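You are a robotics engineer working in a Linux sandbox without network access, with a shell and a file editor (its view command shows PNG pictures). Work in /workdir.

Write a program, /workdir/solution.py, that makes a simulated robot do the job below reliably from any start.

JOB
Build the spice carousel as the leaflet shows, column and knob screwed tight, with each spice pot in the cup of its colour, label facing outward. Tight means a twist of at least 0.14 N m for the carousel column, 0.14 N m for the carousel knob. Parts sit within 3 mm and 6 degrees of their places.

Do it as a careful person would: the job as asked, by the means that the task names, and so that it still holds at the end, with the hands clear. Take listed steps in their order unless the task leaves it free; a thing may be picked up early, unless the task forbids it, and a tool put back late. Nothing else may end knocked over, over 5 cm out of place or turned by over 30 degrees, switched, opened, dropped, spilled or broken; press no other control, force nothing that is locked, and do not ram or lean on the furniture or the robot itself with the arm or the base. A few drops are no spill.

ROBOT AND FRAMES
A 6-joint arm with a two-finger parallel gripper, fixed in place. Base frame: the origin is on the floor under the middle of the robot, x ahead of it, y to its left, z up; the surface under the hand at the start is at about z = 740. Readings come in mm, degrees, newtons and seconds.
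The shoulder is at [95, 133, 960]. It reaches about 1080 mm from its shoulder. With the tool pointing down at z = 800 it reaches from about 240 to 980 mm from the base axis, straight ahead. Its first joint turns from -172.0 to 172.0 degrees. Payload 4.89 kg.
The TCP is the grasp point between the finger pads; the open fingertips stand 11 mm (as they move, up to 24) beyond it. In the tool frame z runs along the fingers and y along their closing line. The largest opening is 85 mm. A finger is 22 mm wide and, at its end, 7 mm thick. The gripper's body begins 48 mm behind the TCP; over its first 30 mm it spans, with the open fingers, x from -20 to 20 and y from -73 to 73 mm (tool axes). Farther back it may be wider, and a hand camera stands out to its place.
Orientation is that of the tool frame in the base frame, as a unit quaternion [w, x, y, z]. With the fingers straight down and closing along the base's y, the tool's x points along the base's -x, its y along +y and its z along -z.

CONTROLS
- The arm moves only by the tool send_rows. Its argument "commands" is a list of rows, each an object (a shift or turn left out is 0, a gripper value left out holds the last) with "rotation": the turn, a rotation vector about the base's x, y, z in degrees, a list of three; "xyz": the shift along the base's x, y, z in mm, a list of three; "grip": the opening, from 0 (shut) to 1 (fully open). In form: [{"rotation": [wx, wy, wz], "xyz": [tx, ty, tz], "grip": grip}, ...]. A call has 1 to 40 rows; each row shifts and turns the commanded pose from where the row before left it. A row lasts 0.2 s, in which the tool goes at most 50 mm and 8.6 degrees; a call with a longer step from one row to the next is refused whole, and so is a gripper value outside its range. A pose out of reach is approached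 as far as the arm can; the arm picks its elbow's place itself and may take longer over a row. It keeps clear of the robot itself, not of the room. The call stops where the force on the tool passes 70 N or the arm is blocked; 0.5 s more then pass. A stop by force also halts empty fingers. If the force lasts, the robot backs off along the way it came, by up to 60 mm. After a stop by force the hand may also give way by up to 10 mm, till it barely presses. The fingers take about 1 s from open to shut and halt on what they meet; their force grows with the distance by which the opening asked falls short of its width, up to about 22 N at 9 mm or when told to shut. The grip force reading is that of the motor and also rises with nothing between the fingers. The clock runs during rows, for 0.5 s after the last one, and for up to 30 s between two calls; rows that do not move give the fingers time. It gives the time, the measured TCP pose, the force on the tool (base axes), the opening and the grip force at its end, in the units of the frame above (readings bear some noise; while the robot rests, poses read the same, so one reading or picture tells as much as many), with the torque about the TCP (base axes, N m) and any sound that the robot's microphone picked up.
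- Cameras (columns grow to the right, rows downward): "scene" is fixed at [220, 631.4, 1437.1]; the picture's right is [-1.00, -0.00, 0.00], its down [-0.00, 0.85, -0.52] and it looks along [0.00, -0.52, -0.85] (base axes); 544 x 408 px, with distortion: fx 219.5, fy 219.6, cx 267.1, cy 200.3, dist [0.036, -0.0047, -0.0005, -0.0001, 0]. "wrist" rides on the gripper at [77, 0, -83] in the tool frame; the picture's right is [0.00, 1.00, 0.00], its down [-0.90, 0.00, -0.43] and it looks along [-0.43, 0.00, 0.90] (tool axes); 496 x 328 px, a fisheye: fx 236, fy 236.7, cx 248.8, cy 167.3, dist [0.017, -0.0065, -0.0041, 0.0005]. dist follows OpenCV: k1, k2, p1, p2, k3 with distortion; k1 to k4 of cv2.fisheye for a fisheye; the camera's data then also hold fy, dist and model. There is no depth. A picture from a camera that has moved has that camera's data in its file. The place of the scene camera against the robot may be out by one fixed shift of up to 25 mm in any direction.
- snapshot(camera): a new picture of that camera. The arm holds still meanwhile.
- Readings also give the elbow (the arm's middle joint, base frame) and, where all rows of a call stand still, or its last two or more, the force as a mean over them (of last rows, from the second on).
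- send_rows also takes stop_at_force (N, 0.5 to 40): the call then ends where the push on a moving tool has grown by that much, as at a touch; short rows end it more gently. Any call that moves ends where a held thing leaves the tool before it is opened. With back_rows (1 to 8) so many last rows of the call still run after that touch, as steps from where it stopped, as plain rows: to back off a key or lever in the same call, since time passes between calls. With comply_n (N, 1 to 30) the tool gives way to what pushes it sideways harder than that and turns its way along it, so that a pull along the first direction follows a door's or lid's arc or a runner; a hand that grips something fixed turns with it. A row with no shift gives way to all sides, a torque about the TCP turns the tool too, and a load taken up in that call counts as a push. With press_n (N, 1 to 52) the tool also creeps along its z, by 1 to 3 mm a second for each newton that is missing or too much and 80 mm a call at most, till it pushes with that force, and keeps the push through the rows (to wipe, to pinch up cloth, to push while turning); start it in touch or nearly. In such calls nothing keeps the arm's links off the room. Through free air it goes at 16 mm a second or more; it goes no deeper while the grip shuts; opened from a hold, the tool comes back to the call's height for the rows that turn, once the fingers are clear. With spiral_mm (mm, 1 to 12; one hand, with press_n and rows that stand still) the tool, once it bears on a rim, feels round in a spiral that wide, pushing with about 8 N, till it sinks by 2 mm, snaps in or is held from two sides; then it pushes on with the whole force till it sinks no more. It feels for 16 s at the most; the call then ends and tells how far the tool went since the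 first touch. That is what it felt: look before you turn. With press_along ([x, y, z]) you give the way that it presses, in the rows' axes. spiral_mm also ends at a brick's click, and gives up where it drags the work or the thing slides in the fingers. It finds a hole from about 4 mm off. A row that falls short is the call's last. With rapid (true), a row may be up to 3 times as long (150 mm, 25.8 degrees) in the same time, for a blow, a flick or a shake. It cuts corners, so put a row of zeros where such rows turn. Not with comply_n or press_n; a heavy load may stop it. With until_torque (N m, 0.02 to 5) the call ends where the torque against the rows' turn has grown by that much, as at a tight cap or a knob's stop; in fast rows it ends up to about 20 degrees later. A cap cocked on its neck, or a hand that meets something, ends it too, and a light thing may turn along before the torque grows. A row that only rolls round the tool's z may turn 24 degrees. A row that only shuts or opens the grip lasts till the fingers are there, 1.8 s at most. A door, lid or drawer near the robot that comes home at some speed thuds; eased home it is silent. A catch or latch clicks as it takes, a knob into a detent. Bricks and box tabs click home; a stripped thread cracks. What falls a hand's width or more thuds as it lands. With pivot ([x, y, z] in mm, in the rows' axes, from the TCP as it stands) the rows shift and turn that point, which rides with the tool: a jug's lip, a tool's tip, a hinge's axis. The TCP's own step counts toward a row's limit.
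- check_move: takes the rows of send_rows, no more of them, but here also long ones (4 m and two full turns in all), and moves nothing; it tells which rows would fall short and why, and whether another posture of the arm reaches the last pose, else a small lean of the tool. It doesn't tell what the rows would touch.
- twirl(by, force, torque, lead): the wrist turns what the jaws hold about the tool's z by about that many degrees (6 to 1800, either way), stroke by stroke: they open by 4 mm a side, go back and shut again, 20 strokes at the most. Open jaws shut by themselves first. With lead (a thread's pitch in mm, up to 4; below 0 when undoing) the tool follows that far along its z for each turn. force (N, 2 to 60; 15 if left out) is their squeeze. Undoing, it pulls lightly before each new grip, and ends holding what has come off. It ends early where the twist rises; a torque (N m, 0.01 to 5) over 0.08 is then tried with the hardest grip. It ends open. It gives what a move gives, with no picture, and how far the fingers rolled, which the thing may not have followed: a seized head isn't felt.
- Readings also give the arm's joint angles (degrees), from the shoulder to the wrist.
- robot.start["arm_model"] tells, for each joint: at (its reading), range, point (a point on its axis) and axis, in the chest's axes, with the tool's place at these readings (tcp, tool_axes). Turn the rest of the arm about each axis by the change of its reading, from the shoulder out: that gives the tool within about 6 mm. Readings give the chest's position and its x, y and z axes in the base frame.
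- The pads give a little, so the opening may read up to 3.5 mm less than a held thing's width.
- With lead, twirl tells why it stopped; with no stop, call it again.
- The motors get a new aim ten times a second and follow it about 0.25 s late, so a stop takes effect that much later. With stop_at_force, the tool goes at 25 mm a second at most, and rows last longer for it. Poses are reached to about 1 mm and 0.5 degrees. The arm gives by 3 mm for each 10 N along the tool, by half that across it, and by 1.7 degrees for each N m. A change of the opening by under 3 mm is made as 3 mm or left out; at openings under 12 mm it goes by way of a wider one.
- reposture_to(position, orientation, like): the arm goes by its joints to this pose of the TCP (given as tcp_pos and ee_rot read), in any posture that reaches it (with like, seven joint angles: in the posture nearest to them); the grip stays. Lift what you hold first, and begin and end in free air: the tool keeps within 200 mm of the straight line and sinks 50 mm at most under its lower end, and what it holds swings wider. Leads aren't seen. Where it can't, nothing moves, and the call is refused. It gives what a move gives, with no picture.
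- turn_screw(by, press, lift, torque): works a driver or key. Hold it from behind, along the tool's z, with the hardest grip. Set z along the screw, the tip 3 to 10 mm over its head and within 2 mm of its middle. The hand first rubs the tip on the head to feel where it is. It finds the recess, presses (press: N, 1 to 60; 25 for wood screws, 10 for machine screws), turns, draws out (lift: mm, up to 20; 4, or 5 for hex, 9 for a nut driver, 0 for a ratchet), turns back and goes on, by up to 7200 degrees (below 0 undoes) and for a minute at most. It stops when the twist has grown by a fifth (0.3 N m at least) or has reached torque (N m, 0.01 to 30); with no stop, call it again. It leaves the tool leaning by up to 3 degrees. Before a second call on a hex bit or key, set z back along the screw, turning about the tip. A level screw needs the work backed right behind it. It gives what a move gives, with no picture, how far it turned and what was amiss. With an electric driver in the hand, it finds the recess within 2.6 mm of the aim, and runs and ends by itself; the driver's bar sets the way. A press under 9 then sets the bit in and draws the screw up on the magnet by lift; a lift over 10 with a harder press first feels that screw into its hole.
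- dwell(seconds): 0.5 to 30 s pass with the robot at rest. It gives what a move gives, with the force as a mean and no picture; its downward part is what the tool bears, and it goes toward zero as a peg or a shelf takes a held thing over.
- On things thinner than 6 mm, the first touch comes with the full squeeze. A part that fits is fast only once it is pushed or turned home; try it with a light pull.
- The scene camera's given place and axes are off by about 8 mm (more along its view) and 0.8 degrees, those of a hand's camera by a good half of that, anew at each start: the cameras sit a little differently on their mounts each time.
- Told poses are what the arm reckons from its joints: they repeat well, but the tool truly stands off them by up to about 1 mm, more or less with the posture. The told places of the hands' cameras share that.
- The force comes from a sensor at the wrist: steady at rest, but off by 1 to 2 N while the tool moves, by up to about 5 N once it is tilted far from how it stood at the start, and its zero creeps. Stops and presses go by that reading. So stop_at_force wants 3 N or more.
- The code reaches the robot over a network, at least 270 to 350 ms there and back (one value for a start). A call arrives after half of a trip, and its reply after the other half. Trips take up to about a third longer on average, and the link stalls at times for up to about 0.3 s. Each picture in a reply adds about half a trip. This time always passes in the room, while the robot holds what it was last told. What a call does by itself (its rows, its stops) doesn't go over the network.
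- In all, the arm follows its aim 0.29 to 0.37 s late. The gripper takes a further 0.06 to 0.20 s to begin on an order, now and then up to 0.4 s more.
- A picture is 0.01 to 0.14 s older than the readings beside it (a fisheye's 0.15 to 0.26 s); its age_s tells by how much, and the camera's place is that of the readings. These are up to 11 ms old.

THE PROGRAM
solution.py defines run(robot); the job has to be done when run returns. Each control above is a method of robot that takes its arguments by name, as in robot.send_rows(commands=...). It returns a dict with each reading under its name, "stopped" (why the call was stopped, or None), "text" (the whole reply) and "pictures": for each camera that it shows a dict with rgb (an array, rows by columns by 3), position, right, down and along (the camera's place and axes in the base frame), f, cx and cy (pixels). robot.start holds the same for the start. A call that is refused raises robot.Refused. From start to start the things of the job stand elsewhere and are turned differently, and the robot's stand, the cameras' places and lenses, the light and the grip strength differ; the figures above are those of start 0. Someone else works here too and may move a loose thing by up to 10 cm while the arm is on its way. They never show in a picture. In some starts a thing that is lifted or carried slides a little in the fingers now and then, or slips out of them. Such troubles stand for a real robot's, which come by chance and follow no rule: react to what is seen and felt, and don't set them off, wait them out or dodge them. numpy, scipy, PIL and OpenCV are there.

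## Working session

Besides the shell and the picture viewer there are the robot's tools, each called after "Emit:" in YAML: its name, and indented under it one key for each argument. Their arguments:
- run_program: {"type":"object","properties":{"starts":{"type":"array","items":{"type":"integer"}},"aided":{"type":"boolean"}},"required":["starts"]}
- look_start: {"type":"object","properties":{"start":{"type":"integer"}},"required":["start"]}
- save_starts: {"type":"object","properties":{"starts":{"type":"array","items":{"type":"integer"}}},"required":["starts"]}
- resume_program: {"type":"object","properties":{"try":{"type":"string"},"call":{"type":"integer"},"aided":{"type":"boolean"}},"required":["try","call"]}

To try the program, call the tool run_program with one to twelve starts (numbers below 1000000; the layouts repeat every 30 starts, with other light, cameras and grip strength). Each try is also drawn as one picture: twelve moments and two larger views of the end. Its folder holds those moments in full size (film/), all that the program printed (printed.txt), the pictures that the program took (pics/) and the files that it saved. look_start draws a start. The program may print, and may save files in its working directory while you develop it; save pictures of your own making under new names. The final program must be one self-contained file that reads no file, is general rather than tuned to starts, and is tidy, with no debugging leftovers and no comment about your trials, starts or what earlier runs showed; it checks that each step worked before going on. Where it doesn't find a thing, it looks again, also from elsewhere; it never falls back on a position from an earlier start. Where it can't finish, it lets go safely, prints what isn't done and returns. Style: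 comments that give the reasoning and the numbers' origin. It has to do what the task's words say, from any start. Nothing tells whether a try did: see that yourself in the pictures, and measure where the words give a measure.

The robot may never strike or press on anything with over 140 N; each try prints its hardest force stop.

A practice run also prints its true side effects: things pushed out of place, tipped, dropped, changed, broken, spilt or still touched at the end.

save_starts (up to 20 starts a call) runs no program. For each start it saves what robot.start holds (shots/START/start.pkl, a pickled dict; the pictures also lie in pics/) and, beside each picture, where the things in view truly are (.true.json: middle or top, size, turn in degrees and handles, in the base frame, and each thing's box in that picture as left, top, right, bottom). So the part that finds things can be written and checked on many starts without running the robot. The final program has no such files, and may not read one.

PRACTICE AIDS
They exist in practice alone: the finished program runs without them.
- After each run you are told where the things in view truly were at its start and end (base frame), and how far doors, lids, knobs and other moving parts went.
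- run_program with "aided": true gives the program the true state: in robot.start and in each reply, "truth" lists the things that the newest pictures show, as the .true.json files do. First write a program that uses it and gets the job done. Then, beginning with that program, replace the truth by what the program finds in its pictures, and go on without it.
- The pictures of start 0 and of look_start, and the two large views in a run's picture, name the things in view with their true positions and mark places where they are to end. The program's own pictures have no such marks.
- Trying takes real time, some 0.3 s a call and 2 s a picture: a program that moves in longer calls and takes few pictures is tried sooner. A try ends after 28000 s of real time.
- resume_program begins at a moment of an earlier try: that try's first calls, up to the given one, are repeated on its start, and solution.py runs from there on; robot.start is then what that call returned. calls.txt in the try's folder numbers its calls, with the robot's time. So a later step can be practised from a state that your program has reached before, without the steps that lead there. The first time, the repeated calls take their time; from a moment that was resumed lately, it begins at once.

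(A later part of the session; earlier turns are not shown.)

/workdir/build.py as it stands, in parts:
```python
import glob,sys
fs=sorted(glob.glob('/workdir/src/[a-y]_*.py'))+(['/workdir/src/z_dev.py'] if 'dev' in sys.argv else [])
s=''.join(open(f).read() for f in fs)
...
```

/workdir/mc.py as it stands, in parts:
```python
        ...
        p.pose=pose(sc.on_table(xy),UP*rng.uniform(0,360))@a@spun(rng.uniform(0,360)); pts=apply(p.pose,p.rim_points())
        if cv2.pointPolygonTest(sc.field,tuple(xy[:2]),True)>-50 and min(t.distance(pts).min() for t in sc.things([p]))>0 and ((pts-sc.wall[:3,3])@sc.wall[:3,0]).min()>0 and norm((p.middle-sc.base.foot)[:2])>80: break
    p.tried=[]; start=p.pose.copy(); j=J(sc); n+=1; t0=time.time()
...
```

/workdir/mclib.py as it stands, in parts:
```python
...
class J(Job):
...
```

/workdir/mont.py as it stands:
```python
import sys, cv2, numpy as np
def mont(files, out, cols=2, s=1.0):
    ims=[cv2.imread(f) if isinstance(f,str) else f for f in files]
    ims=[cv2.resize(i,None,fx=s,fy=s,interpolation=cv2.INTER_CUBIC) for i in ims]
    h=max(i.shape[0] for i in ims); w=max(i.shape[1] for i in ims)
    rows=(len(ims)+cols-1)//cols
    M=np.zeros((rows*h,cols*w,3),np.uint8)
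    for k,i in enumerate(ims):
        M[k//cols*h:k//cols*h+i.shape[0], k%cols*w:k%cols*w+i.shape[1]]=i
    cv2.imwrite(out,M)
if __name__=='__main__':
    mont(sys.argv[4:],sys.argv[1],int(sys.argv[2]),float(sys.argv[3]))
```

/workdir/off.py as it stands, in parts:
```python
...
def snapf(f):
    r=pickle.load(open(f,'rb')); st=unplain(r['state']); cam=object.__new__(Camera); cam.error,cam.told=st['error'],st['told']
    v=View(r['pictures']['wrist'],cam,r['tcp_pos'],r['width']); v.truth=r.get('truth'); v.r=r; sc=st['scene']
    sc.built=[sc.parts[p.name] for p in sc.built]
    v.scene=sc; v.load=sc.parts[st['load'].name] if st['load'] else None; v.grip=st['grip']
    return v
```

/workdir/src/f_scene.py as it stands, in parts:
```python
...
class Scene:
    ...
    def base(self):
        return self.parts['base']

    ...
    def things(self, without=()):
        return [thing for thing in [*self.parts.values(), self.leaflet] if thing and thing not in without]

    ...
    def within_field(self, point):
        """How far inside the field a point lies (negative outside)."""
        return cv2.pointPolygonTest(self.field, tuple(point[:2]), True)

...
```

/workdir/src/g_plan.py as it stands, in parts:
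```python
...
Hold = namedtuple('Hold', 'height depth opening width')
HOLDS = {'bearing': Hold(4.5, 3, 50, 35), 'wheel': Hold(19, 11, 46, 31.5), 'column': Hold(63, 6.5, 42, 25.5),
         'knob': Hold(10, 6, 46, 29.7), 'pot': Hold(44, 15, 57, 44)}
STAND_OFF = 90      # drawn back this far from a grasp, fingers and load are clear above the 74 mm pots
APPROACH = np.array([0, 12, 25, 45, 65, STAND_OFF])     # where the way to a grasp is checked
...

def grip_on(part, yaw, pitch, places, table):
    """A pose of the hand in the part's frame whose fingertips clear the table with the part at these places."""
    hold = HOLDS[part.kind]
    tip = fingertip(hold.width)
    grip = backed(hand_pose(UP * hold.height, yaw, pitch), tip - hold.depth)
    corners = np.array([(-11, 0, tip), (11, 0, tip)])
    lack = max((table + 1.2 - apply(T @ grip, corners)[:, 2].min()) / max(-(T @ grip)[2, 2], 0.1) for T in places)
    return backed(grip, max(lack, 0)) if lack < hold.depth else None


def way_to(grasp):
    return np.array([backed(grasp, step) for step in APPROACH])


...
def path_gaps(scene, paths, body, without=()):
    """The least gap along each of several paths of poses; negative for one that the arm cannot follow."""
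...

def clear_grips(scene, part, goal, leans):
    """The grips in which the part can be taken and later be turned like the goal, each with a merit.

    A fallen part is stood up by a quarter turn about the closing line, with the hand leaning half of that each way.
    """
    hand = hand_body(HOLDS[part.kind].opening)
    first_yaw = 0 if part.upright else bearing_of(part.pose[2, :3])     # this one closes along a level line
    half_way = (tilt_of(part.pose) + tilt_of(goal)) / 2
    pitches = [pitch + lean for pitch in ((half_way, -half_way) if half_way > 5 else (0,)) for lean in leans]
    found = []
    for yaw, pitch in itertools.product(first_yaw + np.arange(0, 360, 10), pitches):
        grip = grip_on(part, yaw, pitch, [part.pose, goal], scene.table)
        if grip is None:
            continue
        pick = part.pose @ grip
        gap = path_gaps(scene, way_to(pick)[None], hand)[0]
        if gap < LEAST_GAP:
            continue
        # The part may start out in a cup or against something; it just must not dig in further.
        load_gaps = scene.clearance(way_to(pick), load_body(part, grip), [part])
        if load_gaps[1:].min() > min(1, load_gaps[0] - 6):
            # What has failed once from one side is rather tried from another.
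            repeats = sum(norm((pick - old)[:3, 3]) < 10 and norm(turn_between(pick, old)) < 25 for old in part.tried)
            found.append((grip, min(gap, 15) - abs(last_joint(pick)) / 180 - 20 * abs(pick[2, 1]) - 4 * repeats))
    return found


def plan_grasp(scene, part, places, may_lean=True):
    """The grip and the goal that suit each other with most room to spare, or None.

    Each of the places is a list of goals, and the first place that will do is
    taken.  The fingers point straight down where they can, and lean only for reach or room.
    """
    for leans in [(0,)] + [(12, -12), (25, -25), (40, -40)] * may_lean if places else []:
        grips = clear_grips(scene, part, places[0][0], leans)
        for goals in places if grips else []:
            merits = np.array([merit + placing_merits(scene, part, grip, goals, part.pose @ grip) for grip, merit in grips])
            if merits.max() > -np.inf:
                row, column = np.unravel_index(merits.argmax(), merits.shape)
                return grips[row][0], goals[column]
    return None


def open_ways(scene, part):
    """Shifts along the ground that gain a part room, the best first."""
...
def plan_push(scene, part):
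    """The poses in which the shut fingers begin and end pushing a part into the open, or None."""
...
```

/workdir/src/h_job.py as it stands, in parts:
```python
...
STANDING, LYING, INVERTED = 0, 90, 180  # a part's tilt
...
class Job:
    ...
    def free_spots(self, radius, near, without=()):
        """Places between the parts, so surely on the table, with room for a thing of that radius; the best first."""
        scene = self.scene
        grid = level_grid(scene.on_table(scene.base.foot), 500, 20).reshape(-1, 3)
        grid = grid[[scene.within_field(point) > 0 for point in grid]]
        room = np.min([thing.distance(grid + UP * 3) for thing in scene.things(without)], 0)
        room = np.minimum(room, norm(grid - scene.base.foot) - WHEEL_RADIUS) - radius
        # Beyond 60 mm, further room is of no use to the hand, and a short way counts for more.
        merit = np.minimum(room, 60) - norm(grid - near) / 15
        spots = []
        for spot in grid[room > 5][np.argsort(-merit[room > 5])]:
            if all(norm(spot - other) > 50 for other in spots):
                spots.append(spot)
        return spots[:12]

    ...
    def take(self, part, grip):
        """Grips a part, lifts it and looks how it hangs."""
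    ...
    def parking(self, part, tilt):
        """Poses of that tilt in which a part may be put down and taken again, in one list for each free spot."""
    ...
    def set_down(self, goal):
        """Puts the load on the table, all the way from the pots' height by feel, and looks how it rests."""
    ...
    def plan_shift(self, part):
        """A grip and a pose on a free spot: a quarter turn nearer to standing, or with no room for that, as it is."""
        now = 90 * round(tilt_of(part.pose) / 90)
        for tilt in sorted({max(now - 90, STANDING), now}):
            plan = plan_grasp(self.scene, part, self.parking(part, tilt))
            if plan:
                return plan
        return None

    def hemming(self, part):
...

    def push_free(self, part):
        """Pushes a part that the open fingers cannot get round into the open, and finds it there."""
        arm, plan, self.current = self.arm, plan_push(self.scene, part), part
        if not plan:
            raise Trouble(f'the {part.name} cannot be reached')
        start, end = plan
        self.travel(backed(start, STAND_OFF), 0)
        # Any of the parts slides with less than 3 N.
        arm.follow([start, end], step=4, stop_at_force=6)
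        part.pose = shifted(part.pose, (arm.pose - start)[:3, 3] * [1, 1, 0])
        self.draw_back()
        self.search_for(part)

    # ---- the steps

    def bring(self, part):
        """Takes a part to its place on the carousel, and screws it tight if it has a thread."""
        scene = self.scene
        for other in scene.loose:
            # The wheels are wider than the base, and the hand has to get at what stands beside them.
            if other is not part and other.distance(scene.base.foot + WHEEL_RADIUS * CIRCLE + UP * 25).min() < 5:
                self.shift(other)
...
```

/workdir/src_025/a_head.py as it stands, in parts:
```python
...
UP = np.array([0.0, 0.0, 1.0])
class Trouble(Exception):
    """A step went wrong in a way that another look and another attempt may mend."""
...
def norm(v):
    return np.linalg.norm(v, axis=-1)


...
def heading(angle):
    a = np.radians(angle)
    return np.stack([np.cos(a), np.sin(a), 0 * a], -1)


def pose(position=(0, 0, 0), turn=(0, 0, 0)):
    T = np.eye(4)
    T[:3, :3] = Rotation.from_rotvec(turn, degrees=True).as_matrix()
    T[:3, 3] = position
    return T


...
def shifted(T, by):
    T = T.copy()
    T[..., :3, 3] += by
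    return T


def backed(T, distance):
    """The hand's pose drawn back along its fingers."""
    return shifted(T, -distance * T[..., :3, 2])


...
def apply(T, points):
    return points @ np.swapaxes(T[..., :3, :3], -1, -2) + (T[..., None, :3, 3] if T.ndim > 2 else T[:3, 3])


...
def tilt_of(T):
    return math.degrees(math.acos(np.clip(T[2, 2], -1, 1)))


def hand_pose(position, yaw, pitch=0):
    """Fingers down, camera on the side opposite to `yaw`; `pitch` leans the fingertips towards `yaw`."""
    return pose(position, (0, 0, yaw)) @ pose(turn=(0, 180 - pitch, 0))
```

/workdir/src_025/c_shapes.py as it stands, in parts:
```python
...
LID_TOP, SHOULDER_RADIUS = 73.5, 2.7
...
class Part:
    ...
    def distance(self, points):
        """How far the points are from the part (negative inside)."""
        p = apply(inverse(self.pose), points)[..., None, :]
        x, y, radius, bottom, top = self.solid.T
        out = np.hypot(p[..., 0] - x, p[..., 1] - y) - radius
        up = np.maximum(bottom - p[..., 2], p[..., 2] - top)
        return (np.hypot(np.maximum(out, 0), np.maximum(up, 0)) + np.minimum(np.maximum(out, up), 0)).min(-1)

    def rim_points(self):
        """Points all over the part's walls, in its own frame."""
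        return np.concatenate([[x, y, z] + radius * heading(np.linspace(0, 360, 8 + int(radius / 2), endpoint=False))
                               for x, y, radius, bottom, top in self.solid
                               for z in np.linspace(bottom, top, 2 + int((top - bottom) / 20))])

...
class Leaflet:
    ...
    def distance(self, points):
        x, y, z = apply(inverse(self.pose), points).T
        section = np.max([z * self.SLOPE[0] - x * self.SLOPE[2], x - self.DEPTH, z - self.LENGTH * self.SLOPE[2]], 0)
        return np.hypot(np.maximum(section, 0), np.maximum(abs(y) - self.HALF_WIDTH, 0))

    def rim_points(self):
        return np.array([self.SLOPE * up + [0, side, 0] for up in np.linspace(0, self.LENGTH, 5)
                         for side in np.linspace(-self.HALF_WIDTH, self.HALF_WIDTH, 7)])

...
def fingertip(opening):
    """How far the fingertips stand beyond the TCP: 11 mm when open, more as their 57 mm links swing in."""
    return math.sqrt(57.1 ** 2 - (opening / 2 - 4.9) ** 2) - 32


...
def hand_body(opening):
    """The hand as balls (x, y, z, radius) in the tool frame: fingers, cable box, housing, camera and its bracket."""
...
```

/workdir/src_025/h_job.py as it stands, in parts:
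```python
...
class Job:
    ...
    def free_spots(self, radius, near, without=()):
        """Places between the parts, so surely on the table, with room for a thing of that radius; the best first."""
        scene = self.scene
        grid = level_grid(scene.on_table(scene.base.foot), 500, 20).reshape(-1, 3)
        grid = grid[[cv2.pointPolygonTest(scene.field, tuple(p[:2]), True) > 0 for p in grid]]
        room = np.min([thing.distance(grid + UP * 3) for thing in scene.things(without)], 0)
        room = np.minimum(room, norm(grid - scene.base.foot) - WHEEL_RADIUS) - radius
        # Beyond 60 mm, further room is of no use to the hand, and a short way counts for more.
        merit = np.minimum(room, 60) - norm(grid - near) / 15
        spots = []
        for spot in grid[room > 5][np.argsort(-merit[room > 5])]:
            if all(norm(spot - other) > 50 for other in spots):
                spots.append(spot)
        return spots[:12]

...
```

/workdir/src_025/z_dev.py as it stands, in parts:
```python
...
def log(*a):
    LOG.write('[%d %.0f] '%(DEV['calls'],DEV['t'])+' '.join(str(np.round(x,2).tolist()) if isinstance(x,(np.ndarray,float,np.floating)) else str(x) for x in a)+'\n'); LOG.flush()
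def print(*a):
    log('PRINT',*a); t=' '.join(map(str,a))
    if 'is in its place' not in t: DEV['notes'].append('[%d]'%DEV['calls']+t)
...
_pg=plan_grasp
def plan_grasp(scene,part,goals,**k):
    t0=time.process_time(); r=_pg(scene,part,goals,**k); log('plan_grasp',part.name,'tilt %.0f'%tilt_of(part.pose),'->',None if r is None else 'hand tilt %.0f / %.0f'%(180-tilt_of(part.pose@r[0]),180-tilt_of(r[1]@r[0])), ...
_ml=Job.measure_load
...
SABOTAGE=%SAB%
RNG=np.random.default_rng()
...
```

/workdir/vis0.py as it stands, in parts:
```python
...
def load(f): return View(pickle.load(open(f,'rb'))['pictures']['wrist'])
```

View /workdir/o.png

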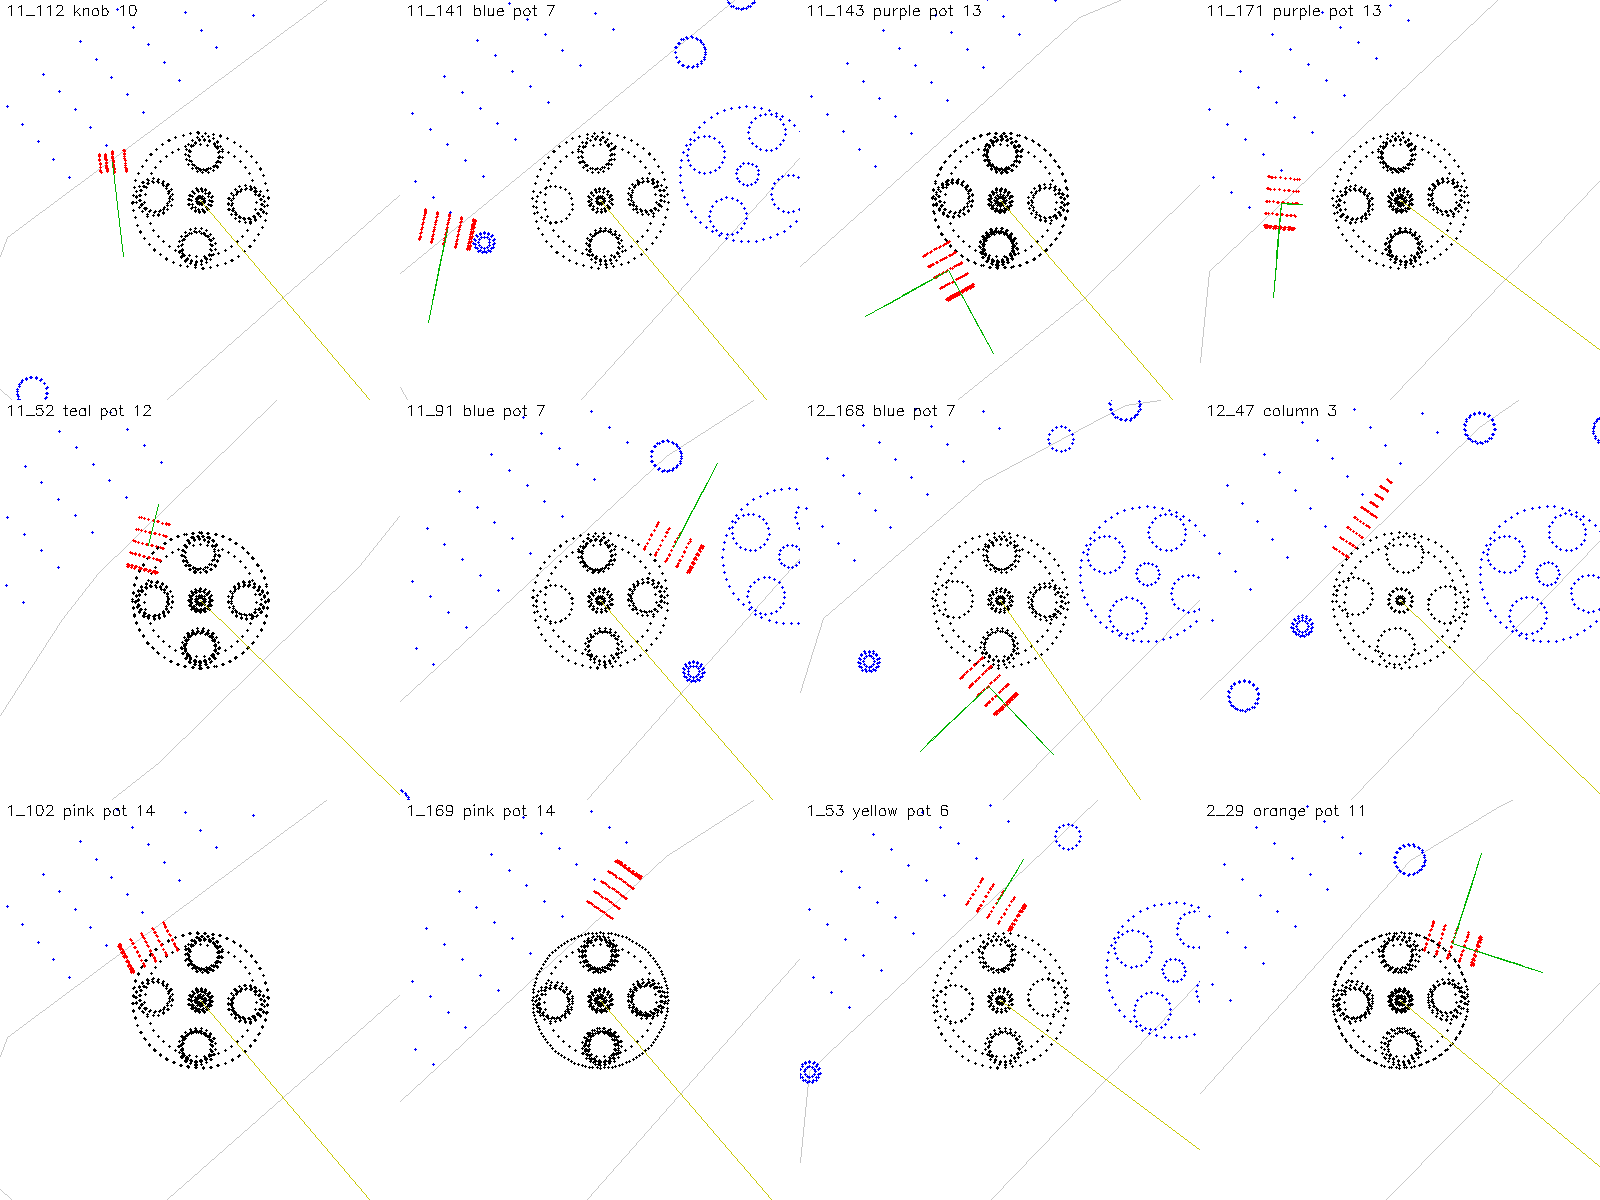

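```bash
cd /workdir; cat > t.py <<'E'
from mclib import *
import off
REG=dict(HOLDS)
ALT={'pot':[Hold(h,d,o,44) for d,o in((15,51),) for h in (44,10,64,1,72)],'column':[Hold(h,6.5,33,25.5) for h in (63,35,8)],'knob':[Hold(10,6,37,29.7),Hold(31,6,34,26)],'bearing':[Hold(4.5,3,42,35)]}
for g in '11_112 11_141 11_143 11_171 11_196 11_91 12_168 12_186 12_196 12_20 12_38 12_47 1_13 1_152 1_169 1_53 1_60 1_79 2_23 12_202 1_58 2_152'.split():
    f,start=pickle.load(open('v/mc_%s.pkl'%g,'rb')); v=snapf(f); sc=v.scene; p=v.load; p.pose=start; p.tried=[]; j=J(sc); t0=time.time(); res=[]
    tilt=90*round(tilt_of(p.pose)/90); places=j.parking(p,tilt)
    for h in ALT[p.kind]:
        HOLDS[p.kind]=h; r=plan_grasp(sc,p,places); res.append((h.height,None if r is None else round(180-tilt_of(p.pose@r[0]))))
    HOLDS.update(REG)
    # press on top
    ok=0; top=apply(p.pose,p.rim_points())[:,2].max(); hand=hand_body(0)
    for sh in open_ways(sc,p)[:12]:
        S=[backed(hand_pose([*apply(p.pose,UP*h)[:2],top+11*math.sin(math.radians(abs(pi)))],y,pi),fingertip(0)) for h in np.array([.2,.5,.8])*min(p.height,73) for y in range(0,360,30) for pi in (0,15,-15,30,-30)]
        P=np.array([[*way_to(s),*np.linspace(s,shifted(s,sh),4),*way_to(shifted(s,sh))] for s in S])
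        if path_gaps(sc,P,hand,[p]).max()>3: ok=1; break
    print(g,p.name,len(sc.built),res,'push',plan_push(sc,p) is not None,'drag',ok,'%.0fs'%(time.time()-t0),flush=True)
E
timeout 570 python3 t.py
```

```text
11_112 knob 10 [(10, None), (31, None)] push False drag 0 3s
11_141 blue pot 7 [(44, None), (10, None), (64, 0), (1, None), (72, 0)] push False drag 1 4s
11_143 purple pot 13 [(44, None), (10, None), (64, 16), (1, None), (72, 12)] push False drag 1 9s
11_171 purple pot 13 [(44, None), (10, None), (64, 10), (1, None), (72, 0)] push False drag 1 7s
11_196 green pot 5 [(44, None), (10, None), (64, 10), (1, None), (72, 0)] push True drag 1 3s
11_91 blue pot 7 [(44, None), (10, None), (64, 10), (1, None), (72, 10)] push False drag 1 8s
12_168 blue pot 7 [(44, None), (10, None), (64, 0), (1, None), (72, 0)] push False drag 1 7s
12_186 teal pot 12 [(44, None), (10, None), (64, None), (1, None), (72, 0)] push True drag 1 4s
12_196 blue pot 7 [(44, None), (10, None), (64, 0), (1, None), (72, 0)] push True drag 1 3s
12_20 green pot 5 [(44, None), (10, 0), (64, None), (1, 0), (72, None)] push True drag 1 3s
12_38 column 3 [(63, None), (35, None), (8, None)] push True drag 1 3s
12_47 column 3 [(63, None), (35, None), (8, None)] push False drag 0 1s
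1_13 pink pot 14 [(44, None), (10, 16), (64, None), (1, 10), (72, None)] push True drag 1 8s
1_152 red pot 4 [(44, None), (10, None), (64, None), (1, None), (72, None)] push True drag 1 6s
1_169 pink pot 14 [(44, None), (10, None), (64, None), (1, None), (72, None)] push False drag 0 3s
1_53 yellow pot 6 [(44, None), (10, 0), (64, None), (1, 0), (72, None)] push False drag 1 5s
1_60 red pot 4 [(44, 10), (10, 10), (64, 0), (1, 10), (72, 0)] push True drag 1 5s
1_79 blue pot 7 [(44, None), (10, 0), (64, None), (1, 0), (72, None)] push True drag 1 5s
2_23 yellow pot 6 [(44, None), (10, 0), (64, None), (1, 0), (72, None)] push True drag 1 4s
12_202 second bearing 8 [(4.5, None)] push False drag 0 22s
1_58 second bearing 8 [(4.5, None)] push False drag 0 30s
2_152 green pot 5 [(44, None), (10, 0), (64, 40), (1, 0), (72, None)] push False drag 1 38s
```

```bash
cd /workdir; cat > t.py <<'E'
from mclib import *
REG=dict(HOLDS)
ALT={'pot':[Hold(h,15,o,44) for o in(57,53) for h in (67,6)],'column':[Hold(h,6.5,33,25.5) for h in (68,3)]}
for g in '11_141 11_143 11_171 11_196 11_91 12_168 12_186 12_196 12_20 12_38 12_47 1_13 1_152 1_169 1_53 1_60 1_79 2_23 2_152'.split():
    f,start=pickle.load(open('v/mc_%s.pkl'%g,'rb')); v=snapf(f); sc=v.scene; p=v.load; p.pose=start; p.tried=[]; j=J(sc); t0=time.time(); res=[]
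    tilt=90*round(tilt_of(p.pose)/90); places=j.parking(p,tilt)
    for h in ALT[p.kind]:
        HOLDS[p.kind]=h; r=plan_grasp(sc,p,places); res.append((h.height,h.opening,None if r is None else round(180-tilt_of(p.pose@r[0]))))
    HOLDS.update(REG)
    print(g,p.name,len(sc.built),res,flush=True)
E
timeout 570 python3 t.py; grep -h "SLIP" runs/02[0-4]_*/log.txt | sed 's/|.*//' | awk '{print $4,$5}' | sort | uniq -c
```

```text
11_141 blue pot 7 [(67, 57, 0), (6, 57, None), (67, 53, 0), (6, 53, None)]
11_143 purple pot 13 [(67, 57, 16), (6, 57, None), (67, 53, 16), (6, 53, None)]
11_171 purple pot 13 [(67, 57, 10), (6, 57, None), (67, 53, 10), (6, 53, None)]
11_196 green pot 5 [(67, 57, 10), (6, 57, None), (67, 53, 10), (6, 53, None)]
11_91 blue pot 7 [(67, 57, 10), (6, 57, None), (67, 53, 10), (6, 53, None)]
12_168 blue pot 7 [(67, 57, 0), (6, 57, None), (67, 53, 0), (6, 53, None)]
12_186 teal pot 12 [(67, 57, 16), (6, 57, None), (67, 53, 16), (6, 53, None)]
12_196 blue pot 7 [(67, 57, 0), (6, 57, None), (67, 53, 0), (6, 53, None)]
12_20 green pot 5 [(67, 57, None), (6, 57, 0), (67, 53, None), (6, 53, 0)]
12_38 column 3 [(68, 33, None), (3, 33, None)]
12_47 column 3 [(68, 33, None), (3, 33, None)]
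1_13 pink pot 14 [(67, 57, None), (6, 57, 12), (67, 53, None), (6, 53, 12)]
1_152 red pot 4 [(67, 57, None), (6, 57, None), (67, 53, None), (6, 53, None)]
1_169 pink pot 14 [(67, 57, None), (6, 57, None), (67, 53, None), (6, 53, None)]
1_53 yellow pot 6 [(67, 57, None), (6, 57, 0), (67, 53, None), (6, 53, 0)]
1_60 red pot 4 [(67, 57, 10), (6, 57, None), (67, 53, 0), (6, 53, 10)]
1_79 blue pot 7 [(67, 57, None), (6, 57, 0), (67, 53, None), (6, 53, 0)]
2_23 yellow pot 6 [(67, 57, None), (6, 57, 0), (67, 53, None), (6, 53, 0)]
2_152 green pot 5 [(67, 57, None), (6, 57, 0), (67, 53, None), (6, 53, 0)]
      2 blue pot
      4 first bearing
      3 green pot
      4 orange pot
      1 pink pot
      1 red pot
      1 second bearing
      2 teal pot
      2 white wheel
      4 yellow pot
```

```bash
cd /workdir; cp -r src src_push; cp src_025/g_plan.py src_025/f_scene.py src/; python3 - <<'E'
def rep(a,b):
    global s
    assert s.count(a)==1,(s.count(a),a); s=s.replace(a,b)
p='src/g_plan.py'; s=open(p).read()
rep('''def grip_on(part, yaw, pitch, places, table):
    """A pose of the hand in the part's frame whose fingertips clear the table with the part at these places."""
    hold = HOLDS[part.kind]
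    tip = fingertip(hold.width)
    grip = backed(hand_pose(UP * hold.height, yaw, pitch), tip - hold.depth)
''','''def grip_on(hold, yaw, pitch, places, table):
    """A pose of the hand in a part's frame whose fingertips clear the table with the part at these places."""
    tip = fingertip(hold.width)
    grip = backed(hand_pose(UP * hold.height, yaw, pitch), tip - hold.depth)
''')
rep('''def clear_grips(scene, part, goal, leans):''','''def clear_grips(scene, part, hold, goal, leans):''')
rep('''    hand = hand_body(HOLDS[part.kind].opening)
    first_yaw''','''    hand = hand_body(hold.opening)
    first_yaw''')
rep("grip_on(part, yaw, pitch, [part.pose, goal], scene.table)","grip_on(hold, yaw, pitch, [part.pose, goal], scene.table)")
rep("def plan_grasp(scene, part, places, may_lean=True):","def plan_grasp(scene, part, places, hold=None, may_lean=True):")
rep("clear_grips(scene, part, places[0][0], leans)","clear_grips(scene, part, hold or HOLDS[part.kind], places[0][0], leans)")
rep('''STAND_OFF = 90 ''','''# A pot that has rolled against something may leave room for the fingers only at one of its ends.
END_HOLDS = {'pot': [HOLDS['pot']._replace(height=height) for height in (LID_TOP - 7, 7)]}
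STAND_OFF = 90 ''')
open(p,'w').write(s)
p='src/h_job.py'; s=open(p).read()
rep("grid = grid[[scene.within_field(point) > 0 for point in grid]]","grid = grid[[cv2.pointPolygonTest(scene.field, tuple(p[:2]), True) > 0 for p in grid]]")
a=s.index("        if plan:\n            self.take(moved"); b=s.index("    # ---- the steps")
s=s[:a]+'''        if not plan:
            raise Trouble(f'the {part.name} cannot be reached')
        self.take(moved, plan[0])
        self.set_down(plan[1])

'''+s[b:]
rep('''        now = 90 * round(tilt_of(part.pose) / 90)
        for tilt in sorted({max(now - 90, STANDING), now}):
            plan = plan_grasp(self.scene, part, self.parking(part, tilt))
''','''        now = 90 * round(tilt_of(part.pose) / 90)
        ways = [(max(now - 90, STANDING), None)]
        if now != STANDING:
            ways += [(now, hold) for hold in [None] + END_HOLDS.get(part.kind, [])]
        for tilt, hold in ways:
            plan = plan_grasp(self.scene, part, self.parking(part, tilt), hold)
''')
open(p,'w').write(s)
p='src/z_dev.py'; s=open(p).read()
rep("def plan_grasp(scene,part,goals,**k):\n    t0=time.process_time(); r=_pg(scene,part,goals,**k); log('plan_grasp',part.name,","def plan_grasp(scene,part,goals,*a,**k):\n    t0=time.process_time(); r=_pg(scene,part,goals,*a,**k); log('plan_grasp',part.name,a,")
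open(p,'w').write(s)
for p in ('mc.py','mclib.py'):
    s=open(p).read(); a=s.index("    def push_free"); b=s.index("t0)))",a)+5; s=s[:a]+s[b:]
    # dense wheel test against impossible overlaps
    s=s.replace("and norm((p.middle-sc.base.foot)[:2])>80: break","and norm((p.middle-sc.base.foot)[:2])>80 and min(p.distance(t.foot+96*heading(np.arange(0,360,3))+UP*2).min() for t in sc.things([p]) if t.kind=='wheel')>0: break")
    open(p,'w').write(s)
E
rm v/mc_*.pkl; (timeout 560 python3 mc.py 11 480 > mc1.txt 2>&1 &) ; timeout 560 python3 mc.py 12 480 > mc2.txt 2>&1; sleep 20; cat mc1.txt mc2.txt | cut -c1-220
```

```text
112 023_start76/snap_063_200.pkl knob tilt 90 r 137 near 8 leaflet 10 the knob cannot be reached [] 6s
162 022_start64/snap_042_138.pkl blue pot tilt 90 r 147 near 7 leaflet 7 the blue pot cannot be reached [] 12s
186 023_start76/snap_026_73.pkl column tilt 90 r 107 near 2 black wheel 3 the column cannot be reached [] 6s
186 3
72 023_start72/snap_027_75.pkl column tilt 90 r 110 near 1 black wheel 3 the column cannot be reached [] 7s
89 023_start68/snap_065_220.pkl orange pot tilt 90 r 148 near 8 leaflet 11 the orange pot cannot be reached [] 11s
105 023_start74/snap_056_181.pkl knob tilt 90 r 119 near 5 black wheel 10 the knob cannot be reached [] 7s
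163 022_start64/snap_026_77.pkl column tilt 90 r 135 near 7 black wheel 3 the column cannot be reached [] 3s
168 023_start72/snap_044_143.pkl blue pot tilt 90 r 121 near 1 black wheel 7 the blue pot cannot be reached [] 12s
180 023_start69/snap_026_74.pkl column tilt 90 r 121 near 4 black wheel 3 the column cannot be reached [] 5s
196 6
```

```bash
cd /workdir; cat >> src/z_dev.py <<'E'
_ps=Job.plan_shift
def ps(self,part):
    st=DEV.setdefault('stage',0); now=90*round(tilt_of(part.pose)/90); r=None
    if SABOTAGE and part.kind=='pot':
        if st==0 and now==90: r=plan_grasp(self.scene,part,self.parking(part,LYING),END_HOLDS['pot'][int(RNG.integers(2))])
        elif st==1 and now==90: r=plan_grasp(self.scene,part,self.parking(part,INVERTED))
        elif st==2 and now==180: r=plan_grasp(self.scene,part,self.parking(part,INVERTED))
        if r: DEV['stage']+=1; log('FORCED stage',st); DEV['notes'].append('F%d'%st)
    return r or _ps(self,part)
Job.plan_shift=ps
E
cat build.py; python3 build.py dev 0.25
```

```text
import glob,sys
fs=sorted(glob.glob('/workdir/src/[a-y]_*.py'))+(['/workdir/src/z_dev.py'] if 'dev' in sys.argv else [])
s=''.join(open(f).read() for f in fs)
s=s.replace('%SAB%',sys.argv[2] if len(sys.argv)>2 else '0')
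compile(s,'solution.py','exec'); open('/workdir/solution.py','w').write(s); print(len(s.split('\n')),'lines')
2021 lines
```

Emit:
run_program:
  starts: [94,95,96,97,98,99,100,101]
  aided: true

```text
start 94: the program ran to its end; ended at 3456 s after 1435 calls; force stops 0; side effects: none; picture: runs/026_start94/film.png
truly, at the start (base frame, mm): carousel base middle [491.0, 371.0, 773.0], turned -45.0 degrees; thrust bearing middle [233.0, 703.0, 744.0], turned 60.0 degrees; black carousel wheel middle [262.0, 417.0, 755.0], turned -67.0 degrees; chilli pot middle [334.0, 579.0, 777.0], turned 48.0 degrees; curry pot middle [803.0, 139.0, 777.0], turned 0.0 degrees; pepper pot middle [353.0, 251.0, 777.0], turned -128.0 degrees; salt pot middle [730.0, 98.0, 777.0], turned -97.0 degrees; thrust bearing middle [608.0, 318.0, 744.0], turned -5.0 degrees; white carousel wheel middle [529.0, 161.0, 755.0], turned -25.0 degrees; five spice pot middle [752.0, 259.0, 777.0], turned -127.0 degrees; garlic pot middle [100.0, 564.0, 777.0], turned -137.0 degrees; cumin pot middle [469.0, 549.0, 777.0], turned -137.0 degrees; ginger pot middle [692.0, -98.0, 777.0], turned 43.0 degrees; carousel column middle [650.0, 272.0, 801.0], turned -29.0 degrees; carousel knob middle [364.0, 695.0, 758.0], turned -137.0 degrees
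truly, at the end (base frame, mm): carousel base middle [491.0, 371.0, 773.0], turned -45.0 degrees; thrust bearing middle [338.0, 573.0, 818.0], turned 45.0 degrees; black carousel wheel middle [262.0, 417.0, 755.0], turned -67.0 degrees; chilli pot middle [335.0, 579.0, 777.0], turned 49.0 degrees; curry pot middle [803.0, 139.0, 777.0], turned 0.0 degrees; pepper pot middle [353.0, 251.0, 777.0], turned -128.0 degrees; salt pot middle [730.0, 98.0, 777.0], turned -97.0 degrees; thrust bearing middle [608.0, 318.0, 744.0], turned -5.0 degrees; white carousel wheel middle [529.0, 161.0, 755.0], turned -25.0 degrees; five spice pot middle [752.0, 259.0, 777.0], turned -127.0 degrees; garlic pot middle [100.0, 564.0, 777.0], turned -137.0 degrees; cumin pot middle [469.0, 549.0, 777.0], turned -137.0 degrees; ginger pot middle [632.0, -9.0, 777.0], turned 45.0 degrees; carousel column middle [650.0, 272.0, 801.0], turned -29.0 degrees; carousel knob middle [364.0, 695.0, 758.0], turned -137.0 degrees; leaflet middle [749.0, 467.0, 873.0], turned -47.0 degrees
t bearing: the first bearing is not to be found. [1348]At the first bearing: the first bearing is not to be found. [1431]At the first bearing: the first bearing is not to be found. [1433]Not done, because the first bearing is not to be found. Still to be mounted: first bearing, black wheel, column, red pot, green pot, yellow pot, blue pot, second bearing, white wheel, knob, orange pot, teal pot, purple pot, pink pot. BAD thrust bearing r253.4 z74; black carousel wheel r233.6 z0; red e252.4 label116 z0 tilt

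start 95: the program ran to its end; ended at 4729 s after 1716 calls; force stops 0; side effects: none; picture: runs/026_start95/film.png
truly, at the start (base frame, mm): carousel base middle [385.0, 407.0, 773.0], turned -45.0 degrees; thrust bearing middle [222.0, 639.0, 744.0], turned -23.0 degrees; black carousel wheel middle [175.0, 444.0, 755.0], turned -65.0 degrees; chilli pot middle [76.0, 670.0, 777.0], turned 103.0 degrees; curry pot middle [649.0, 122.0, 777.0], turned -59.0 degrees; pepper pot middle [366.0, 578.0, 777.0], turned -51.0 degrees; salt pot middle [726.0, 34.0, 777.0], turned -4.0 degrees; thrust bearing middle [728.0, 180.0, 744.0], turned -43.0 degrees; white carousel wheel middle [423.0, 197.0, 755.0], turned -25.0 degrees; five spice pot middle [552.0, -20.0, 777.0], turned 60.0 degrees; garlic pot middle [12.0, 555.0, 777.0], turned -6.0 degrees; cumin pot middle [284.0, 677.0, 777.0], turned 55.0 degrees; ginger pot middle [661.0, -25.0, 777.0], turned -87.0 degrees; carousel column middle [537.0, 383.0, 801.0], turned -20.0 degrees; carousel knob middle [283.0, 779.0, 758.0], turned 26.0 degrees
truly, at the end (base frame, mm): black carousel wheel middle [385.0, 407.0, 778.0], turned -93.0 degrees; chilli pot middle [319.0, 411.0, 804.0], turned -91.0 degrees; curry pot middle [368.0, 371.0, 804.0], turned 50.0 degrees; pepper pot middle [451.0, 403.0, 804.0], turned 88.0 degrees; salt pot middle [726.0, 34.0, 777.0], turned -4.0 degrees; thrust bearing middle [728.0, 180.0, 744.0], turned -43.0 degrees; white carousel wheel middle [423.0, 197.0, 755.0], turned -25.0 degrees; five spice pot middle [552.0, -20.0, 777.0], turned 60.0 degrees; garlic pot middle [12.0, 555.0, 777.0], turned -6.0 degrees; cumin pot middle [284.0,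 677.0, 777.0], turned 55.0 degrees; ginger pot middle [661.0, -25.0, 777.0], turned -87.0 degrees; carousel column middle [385.0, 407.0, 856.0], turned -20.0 degrees; carousel knob middle [283.0, 779.0, 758.0], turned 26.0 degrees; leaflet middle [556.0, 588.0, 873.0], turned -46.0 degrees
[1456]At the yellow pot: the yellow pot is not to be found. [1544]At the yellow pot: the yellow pot is not to be found. [1628]At the yellow pot: the yellow pot is not to be found. [1712]At the yellow pot: the yellow pot is not to be found. [1714]Not done, because the yellow pot is not to be found. Still to be mounted: yellow pot, blue pot, second bearing, white wheel, knob, orange pot, teal pot, purple pot, pink pot. BAD yellow e32.8 label53 z23 tilt112; blue e553.7 label179 z0 tilt0; thrust bearing r411.3

start 96: the program ran to its end; ended at 1502 s after 490 calls; force stops 0; side effects: none; picture: runs/026_start96/film.png
truly, at the start (base frame, mm): carousel base middle [456.0, 477.0, 773.0], turned -45.0 degrees; thrust bearing middle [113.0, 719.0, 744.0], turned -46.0 degrees; black carousel wheel middle [238.0, 539.0, 755.0], turned -53.0 degrees; chilli pot middle [351.0, 705.0, 777.0], turned -55.0 degrees; curry pot middle [840.0, 105.0, 777.0], turned 81.0 degrees; pepper pot middle [434.0, 635.0, 777.0], turned -7.0 degrees; salt pot middle [606.0, 67.0, 777.0], turned 136.0 degrees; thrust bearing middle [673.0, 139.0, 744.0], turned -126.0 degrees; white carousel wheel middle [508.0, 262.0, 755.0], turned -32.0 degrees; five spice pot middle [733.0, 333.0, 777.0], turned 66.0 degrees; garlic pot middle [34.0, 782.0, 777.0], turned -139.0 degrees; cumin pot middle [-10.0, 674.0, 777.0], turned -10.0 degrees; ginger pot middle [656.0, 464.0,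 777.0], turned 149.0 degrees; carousel column middle [571.0, 411.0, 801.0], turned -47.0 degrees; carousel knob middle [274.0, 808.0, 758.0], turned -149.0 degrees
truly, at the end (base frame, mm): black carousel wheel middle [456.0, 478.0, 778.0], turned -88.0 degrees; white carousel wheel middle [456.0, 477.0, 889.0], turned -91.0 degrees; five spice pot middle [390.0, 479.0, 915.0], turned -92.0 degrees; garlic pot middle [455.0, 411.0, 915.0], turned -1.0 degrees; cumin pot middle [521.0, 476.0, 915.0], turned 88.0 degrees; ginger pot middle [457.0, 544.0, 915.0], turned -180.0 degrees; carousel knob middle [456.0, 477.0, 923.0], turned 166.0 degrees; leaflet middle [571.0, 747.0, 873.0], turned -42.0 degrees
At the red pot: the arm stopped on its way (sabotage). [257]At the blue pot: the arm stopped on its way (stopped in row 7: the held thing left the tool; the commanded pose is now the measured one). [394]At the teal pot: the arm stopped on its way (stopped in row 7: the held thing left the tool; the commanded pose is now the measured one). [445]The label of the teal pot looks 4 degrees off. [488]The carousel is built. GOOD seen 7 worst label 1

start 97: the program ran to its end; ended at 3879 s after 1558 calls; force stops 0; side effects: none; picture: runs/026_start97/film.png
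truly, at the start (base frame, mm): carousel base middle [421.0, 371.0, 773.0], turned -45.0 degrees; thrust bearing middle [137.0, 665.0, 744.0], turned -83.0 degrees; black carousel wheel middle [210.0, 420.0, 755.0], turned -64.0 degrees; chilli pot middle [207.0, 732.0, 777.0], turned -42.0 degrees; curry pot middle [714.0, -1.0, 777.0], turned -63.0 degrees; pepper pot middle [-30.0, 601.0, 777.0], turned -162.0 degrees; salt pot middle [760.0, 126.0, 777.0], turned -39.0 degrees; thrust bearing middle [612.0, -17.0, 744.0], turned -50.0 degrees; white carousel wheel middle [458.0, 161.0, 755.0], turned -25.0 degrees; five spice pot middle [666.0, 259.0, 777.0], turned 52.0 degrees; garlic pot middle [283.0, 595.0, 777.0], turned 68.0 degrees; cumin pot middle [65.0, 543.0, 777.0], turned -61.0 degrees; ginger pot middle [664.0, 75.0, 777.0], turned -33.0 degrees; carousel column middle [562.0, 301.0, 801.0], turned -44.0 degrees; carousel knob middle [383.0, 511.0, 758.0], turned -130.0 degrees; leaflet middle [602.0, 547.0, 873.0], turned -51.0 degrees
truly, at the end (base frame, mm): black carousel wheel middle [421.0, 372.0, 778.0], turned -93.0 degrees; chilli pot middle [356.0, 375.0, 804.0], turned -95.0 degrees; curry pot middle [417.0, 305.0, 804.0], turned -5.0 degrees; pepper pot middle [487.0, 367.0, 804.0], turned 86.0 degrees; salt pot middle [424.0, 437.0, 804.0], turned 177.0 degrees; thrust bearing middle [598.0, 47.0, 757.0], turned -3.0 degrees; white carousel wheel middle [458.0, 161.0, 755.0], turned -25.0 degrees; five spice pot middle [666.0, 259.0, 777.0], turned 52.0 degrees; garlic pot middle [285.0, 590.0, 777.0], turned 65.0 degrees; cumin pot middle [65.0, 543.0, 777.0], turned -61.0 degrees; ginger pot middle [664.0, 75.0, 777.0],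 turned -33.0 degrees; carousel column middle [421.0, 371.0, 856.0], turned -5.0 degrees; carousel knob middle [383.0, 511.0, 758.0], turned -130.0 degrees; leaflet middle [602.0, 547.0, 873.0], turned -51.0 degrees
econd bearing: the second bearing is not to be found. [1341]At the second bearing: the second bearing is not to be found. [1426]At the second bearing: the second bearing is not to be found. [1469]At the second bearing: the second bearing cannot be reached. [1556]Not done, because the second bearing does not come right. Still to be mounted: second bearing, white wheel, knob, orange pot, teal pot, purple pot, pink pot. BAD thrust bearing r370.1 z-5; white carousel wheel r214.2 z0; orange e278.0 label77 z0 ti

start 98: the program ran to its end; ended at 1478 s after 489 calls; force stops 0; side effects: none; picture: runs/026_start98/film.png
truly, at the start (base frame, mm): carousel base middle [491.0, 442.0, 773.0], turned -45.0 degrees; thrust bearing middle [500.0, 707.0, 744.0], turned 138.0 degrees; black carousel wheel middle [277.0, 542.0, 755.0], turned -43.0 degrees; chilli pot middle [98.0, 693.0, 777.0], turned 29.0 degrees; curry pot middle [690.0, 122.0, 777.0], turned -14.0 degrees; pepper pot middle [141.0, 621.0, 777.0], turned -62.0 degrees; salt pot middle [729.0, 269.0, 777.0], turned -49.0 degrees; thrust bearing middle [778.0, 160.0, 744.0], turned -118.0 degrees; white carousel wheel middle [543.0, 224.0, 755.0], turned -29.0 degrees; five spice pot middle [609.0, 51.0, 777.0], turned 22.0 degrees; garlic pot middle [429.0, 763.0, 777.0], turned 179.0 degrees; cumin pot middle [158.0, 746.0, 777.0], turned -30.0 degrees; ginger pot middle [847.0, 272.0, 777.0], turned -47.0 degrees; carousel column middle [632.0, 412.0, 801.0],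 turned -45.0 degrees; carousel knob middle [448.0, 565.0, 758.0], turned -67.0 degrees
truly, at the end (base frame, mm): black carousel wheel middle [491.0, 442.0, 778.0], turned -83.0 degrees; chilli pot middle [426.0, 434.0, 804.0], turned -80.0 degrees; salt pot middle [483.0, 509.0, 804.0], turned -173.0 degrees; white carousel wheel middle [491.0, 442.0, 889.0], turned -87.0 degrees; five spice pot middle [425.0, 439.0, 915.0], turned -87.0 degrees; garlic pot middle [495.0, 376.0, 915.0], turned 4.0 degrees; cumin pot middle [557.0, 446.0, 915.0], turned 94.0 degrees; ginger pot middle [487.0, 509.0, 915.0], turned -175.0 degrees; carousel knob middle [491.0, 442.0, 923.0], turned -61.0 degrees; leaflet middle [741.0, 572.0, 873.0], turned -38.0 degrees
[67]Looking around: not found: purple pot. [135]Looking around: not found: purple pot. [185]At the first bearing: the arm stopped on its way (sabotage). [211]At the first bearing: the arm stopped on its way (sabotage). [249]At the black wheel: the arm stopped on its way (sabotage). [487]The carousel is built. GOOD seen 9 worst label 3

start 99: the program ran to its end; ended at 1504 s after 489 calls; force stops 0; side effects: none; picture: runs/026_start99/film.png
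truly, at the start (base frame, mm): carousel base middle [481.0, 307.0, 773.0], turned -43.0 degrees; thrust bearing middle [70.0, 619.0, 744.0], turned -73.0 degrees; black carousel wheel middle [224.0, 346.0, 755.0], turned -133.0 degrees; chilli pot middle [147.0, 555.0, 777.0], turned -79.0 degrees; curry pot middle [758.0, 135.0, 777.0], turned -115.0 degrees; pepper pot middle [392.0, 563.0, 777.0], turned -67.0 degrees; salt pot middle [725.0, -17.0, 777.0], turned -131.0 degrees; thrust bearing middle [365.0, 246.0, 744.0], turned 82.0 degrees; white carousel wheel middle [538.0, 50.0, 755.0], turned -37.0 degrees; five spice pot middle [869.0, -58.0, 777.0], turned 102.0 degrees; garlic pot middle [264.0, 545.0, 777.0], turned -122.0 degrees; cumin pot middle [116.0, 457.0, 777.0], turned -51.0 degrees; ginger pot middle [682.0, -113.0, 777.0], turned -115.0 degrees; carousel column middle [613.0, 266.0, 801.0], turned -34.0 degrees; carousel knob middle [395.0, 475.0, 758.0], turned -64.0 degrees
truly, at the end (base frame, mm): black carousel wheel middle [482.0, 307.0, 778.0], turned 176.0 degrees; chilli pot middle [486.0, 374.0, 804.0], turned 173.0 degrees; curry pot middle [416.0, 312.0, 804.0], turned -95.0 degrees; white carousel wheel middle [481.0, 307.0, 889.0], turned 176.0 degrees; five spice pot middle [486.0, 373.0, 915.0], turned 175.0 degrees; garlic pot middle [416.0, 313.0, 915.0], turned -95.0 degrees; cumin pot middle [477.0, 242.0, 915.0], turned -4.0 degrees; ginger pot middle [547.0, 303.0, 915.0], turned 86.0 degrees; carousel knob middle [481.0, 307.0, 923.0], turned -67.0 degrees; leaflet middle [711.0, 423.0, 873.0], turned -49.0 degrees
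 on its way (sabotage). [339]regrip orange pot 4/1 [353]At the teal pot: the arm stopped on its way (stopped in row 15: the held thing left the tool; the commanded pose is now the measured one). F1 [374]At the teal pot: the arm stopped on its way (stopped in row 7: the held thing left the tool; the commanded pose is now the measured one). [473]The label of the pink pot looks 8 degrees off. [487]The carousel is built. GOOD seen 9 worst label 3

start 100: the program ran to its end; ended at 1078 s after 307 calls; force stops 0; side effects: none; picture: runs/026_start100/film.png
truly, at the start (base frame, mm): carousel base middle [416.0, 476.0, 773.0], turned -45.0 degrees; thrust bearing middle [273.0, 634.0, 744.0], turned 102.0 degrees; black carousel wheel middle [148.0, 514.0, 755.0], turned -61.0 degrees; chilli pot middle [171.0, 762.0, 777.0], turned 106.0 degrees; curry pot middle [676.0, 299.0, 777.0], turned -38.0 degrees; pepper pot middle [-34.0, 647.0, 777.0], turned 6.0 degrees; salt pot middle [808.0, 226.0, 777.0], turned 161.0 degrees; thrust bearing middle [651.0, 380.0, 744.0], turned 134.0 degrees; white carousel wheel middle [460.0, 228.0, 755.0], turned -28.0 degrees; five spice pot middle [550.0, 87.0, 777.0], turned 146.0 degrees; garlic pot middle [48.0, 772.0, 777.0], turned 67.0 degrees; cumin pot middle [90.0, 690.0, 777.0], turned -43.0 degrees; ginger pot middle [714.0, 90.0, 777.0], turned -133.0 degrees; carousel column middle [586.0, 421.0, 801.0], turned -47.0 degrees; carousel knob middle [315.0, 748.0, 758.0], turned -36.0 degrees
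truly, at the end (base frame, mm): carousel base middle [416.0, 476.0, 773.0], turned -45.0 degrees; black carousel wheel middle [417.0, 476.0, 778.0], turned -86.0 degrees; chilli pot middle [351.0, 472.0, 804.0], turned -86.0 degrees; curry pot middle [421.0, 410.0, 804.0], turned 4.0 degrees; pepper pot middle [483.0, 481.0, 804.0], turned 93.0 degrees; white carousel wheel middle [417.0, 476.0, 889.0], turned -86.0 degrees; five spice pot middle [351.0, 472.0, 915.0], turned -86.0 degrees; garlic pot middle [421.0, 411.0, 915.0], turned 5.0 degrees; cumin pot middle [483.0, 481.0, 915.0], turned 95.0 degrees; ginger pot middle [412.0, 542.0, 915.0], turned -176.0 degrees; carousel knob middle [416.0, 476.0, 923.0], turned -21.0 degrees; leaflet middle [621.0, 626.0, 873.0], turned -40.0 degrees
[97]The label of the red pot looks 3 degrees off. [187]At the knob: the jaws read 0 mm, which is not the knob. [211]At the knob: the arm stopped on its way (sabotage). [305]The carousel is built. GOOD seen 10 worst label 1

start 101: the program ran to its end; ended at 4834 s after 1763 calls; force stops 0; side effects: none; picture: runs/026_start101/film.png
truly, at the start (base frame, mm): carousel base middle [385.0, 336.0, 773.0], turned -45.0 degrees; thrust bearing middle [317.0, 484.0, 744.0], turned 41.0 degrees; black carousel wheel middle [175.0, 373.0, 755.0], turned -65.0 degrees; chilli pot middle [309.0, 707.0, 777.0], turned -164.0 degrees; curry pot middle [615.0, 32.0, 777.0], turned 59.0 degrees; pepper pot middle [262.0, 631.0, 777.0], turned 15.0 degrees; salt pot middle [498.0, -39.0, 777.0], turned -108.0 degrees; thrust bearing middle [645.0, 98.0, 744.0], turned 22.0 degrees; white carousel wheel middle [423.0, 126.0, 755.0], turned -25.0 degrees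; five spice pot middle [659.0, -71.0, 777.0], turned 135.0 degrees; garlic pot middle [-42.0, 490.0, 777.0], turned 129.0 degrees; cumin pot middle [93.0, 650.0, 777.0], turned 90.0 degrees; ginger pot middle [687.0, 281.0, 777.0], turned -92.0 degrees; carousel column middle [548.0, 325.0, 801.0], turned -66.0 degrees; carousel knob middle [307.0, 237.0, 758.0], turned -52.0 degrees
truly, at the end (base frame, mm): black carousel wheel middle [385.0, 335.0, 778.0], turned -87.0 degrees; chilli pot middle [320.0, 332.0, 804.0], turned -89.0 degrees; curry pot middle [389.0, 270.0, 804.0], turned 7.0 degrees; pepper pot middle [451.0, 339.0, 804.0], turned 95.0 degrees; salt pot middle [445.0, 443.0, 776.0], turned 129.0 degrees; thrust bearing middle [645.0, 98.0, 744.0], turned 22.0 degrees; white carousel wheel middle [423.0, 126.0, 755.0], turned -25.0 degrees; five spice pot middle [659.0, -71.0, 777.0], turned 135.0 degrees; garlic pot middle [-42.0, 490.0, 777.0], turned 129.0 degrees; cumin pot middle [93.0, 650.0, 777.0], turned 90.0 degrees; ginger pot middle [687.0, 281.0, 777.0], turned -92.0 degrees; carousel column middle [385.0, 336.0, 856.0], turned 0.0 degrees; carousel knob middle [307.0, 237.0, 758.0], turned -52.0 degrees; leaflet middle [586.0, 552.0, 873.0], turned -43.0 degrees
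 blue pot is not to be found. [1506]At the blue pot: the blue pot is not to be found. [1589]At the blue pot: the blue pot is not to be found. [1670]At the blue pot: the blue pot is not to be found. [1758]At the blue pot: the blue pot is not to be found. [1761]Not done, because the blue pot is not to be found. Still to be mounted: blue pot, second bearing, white wheel, knob, orange pot, teal pot, purple pot, pink pot. BAD blue e76.1 label-54 z-7 tilt61; thrust bearing r351.8 z0; white carousel wheel r212.4
```

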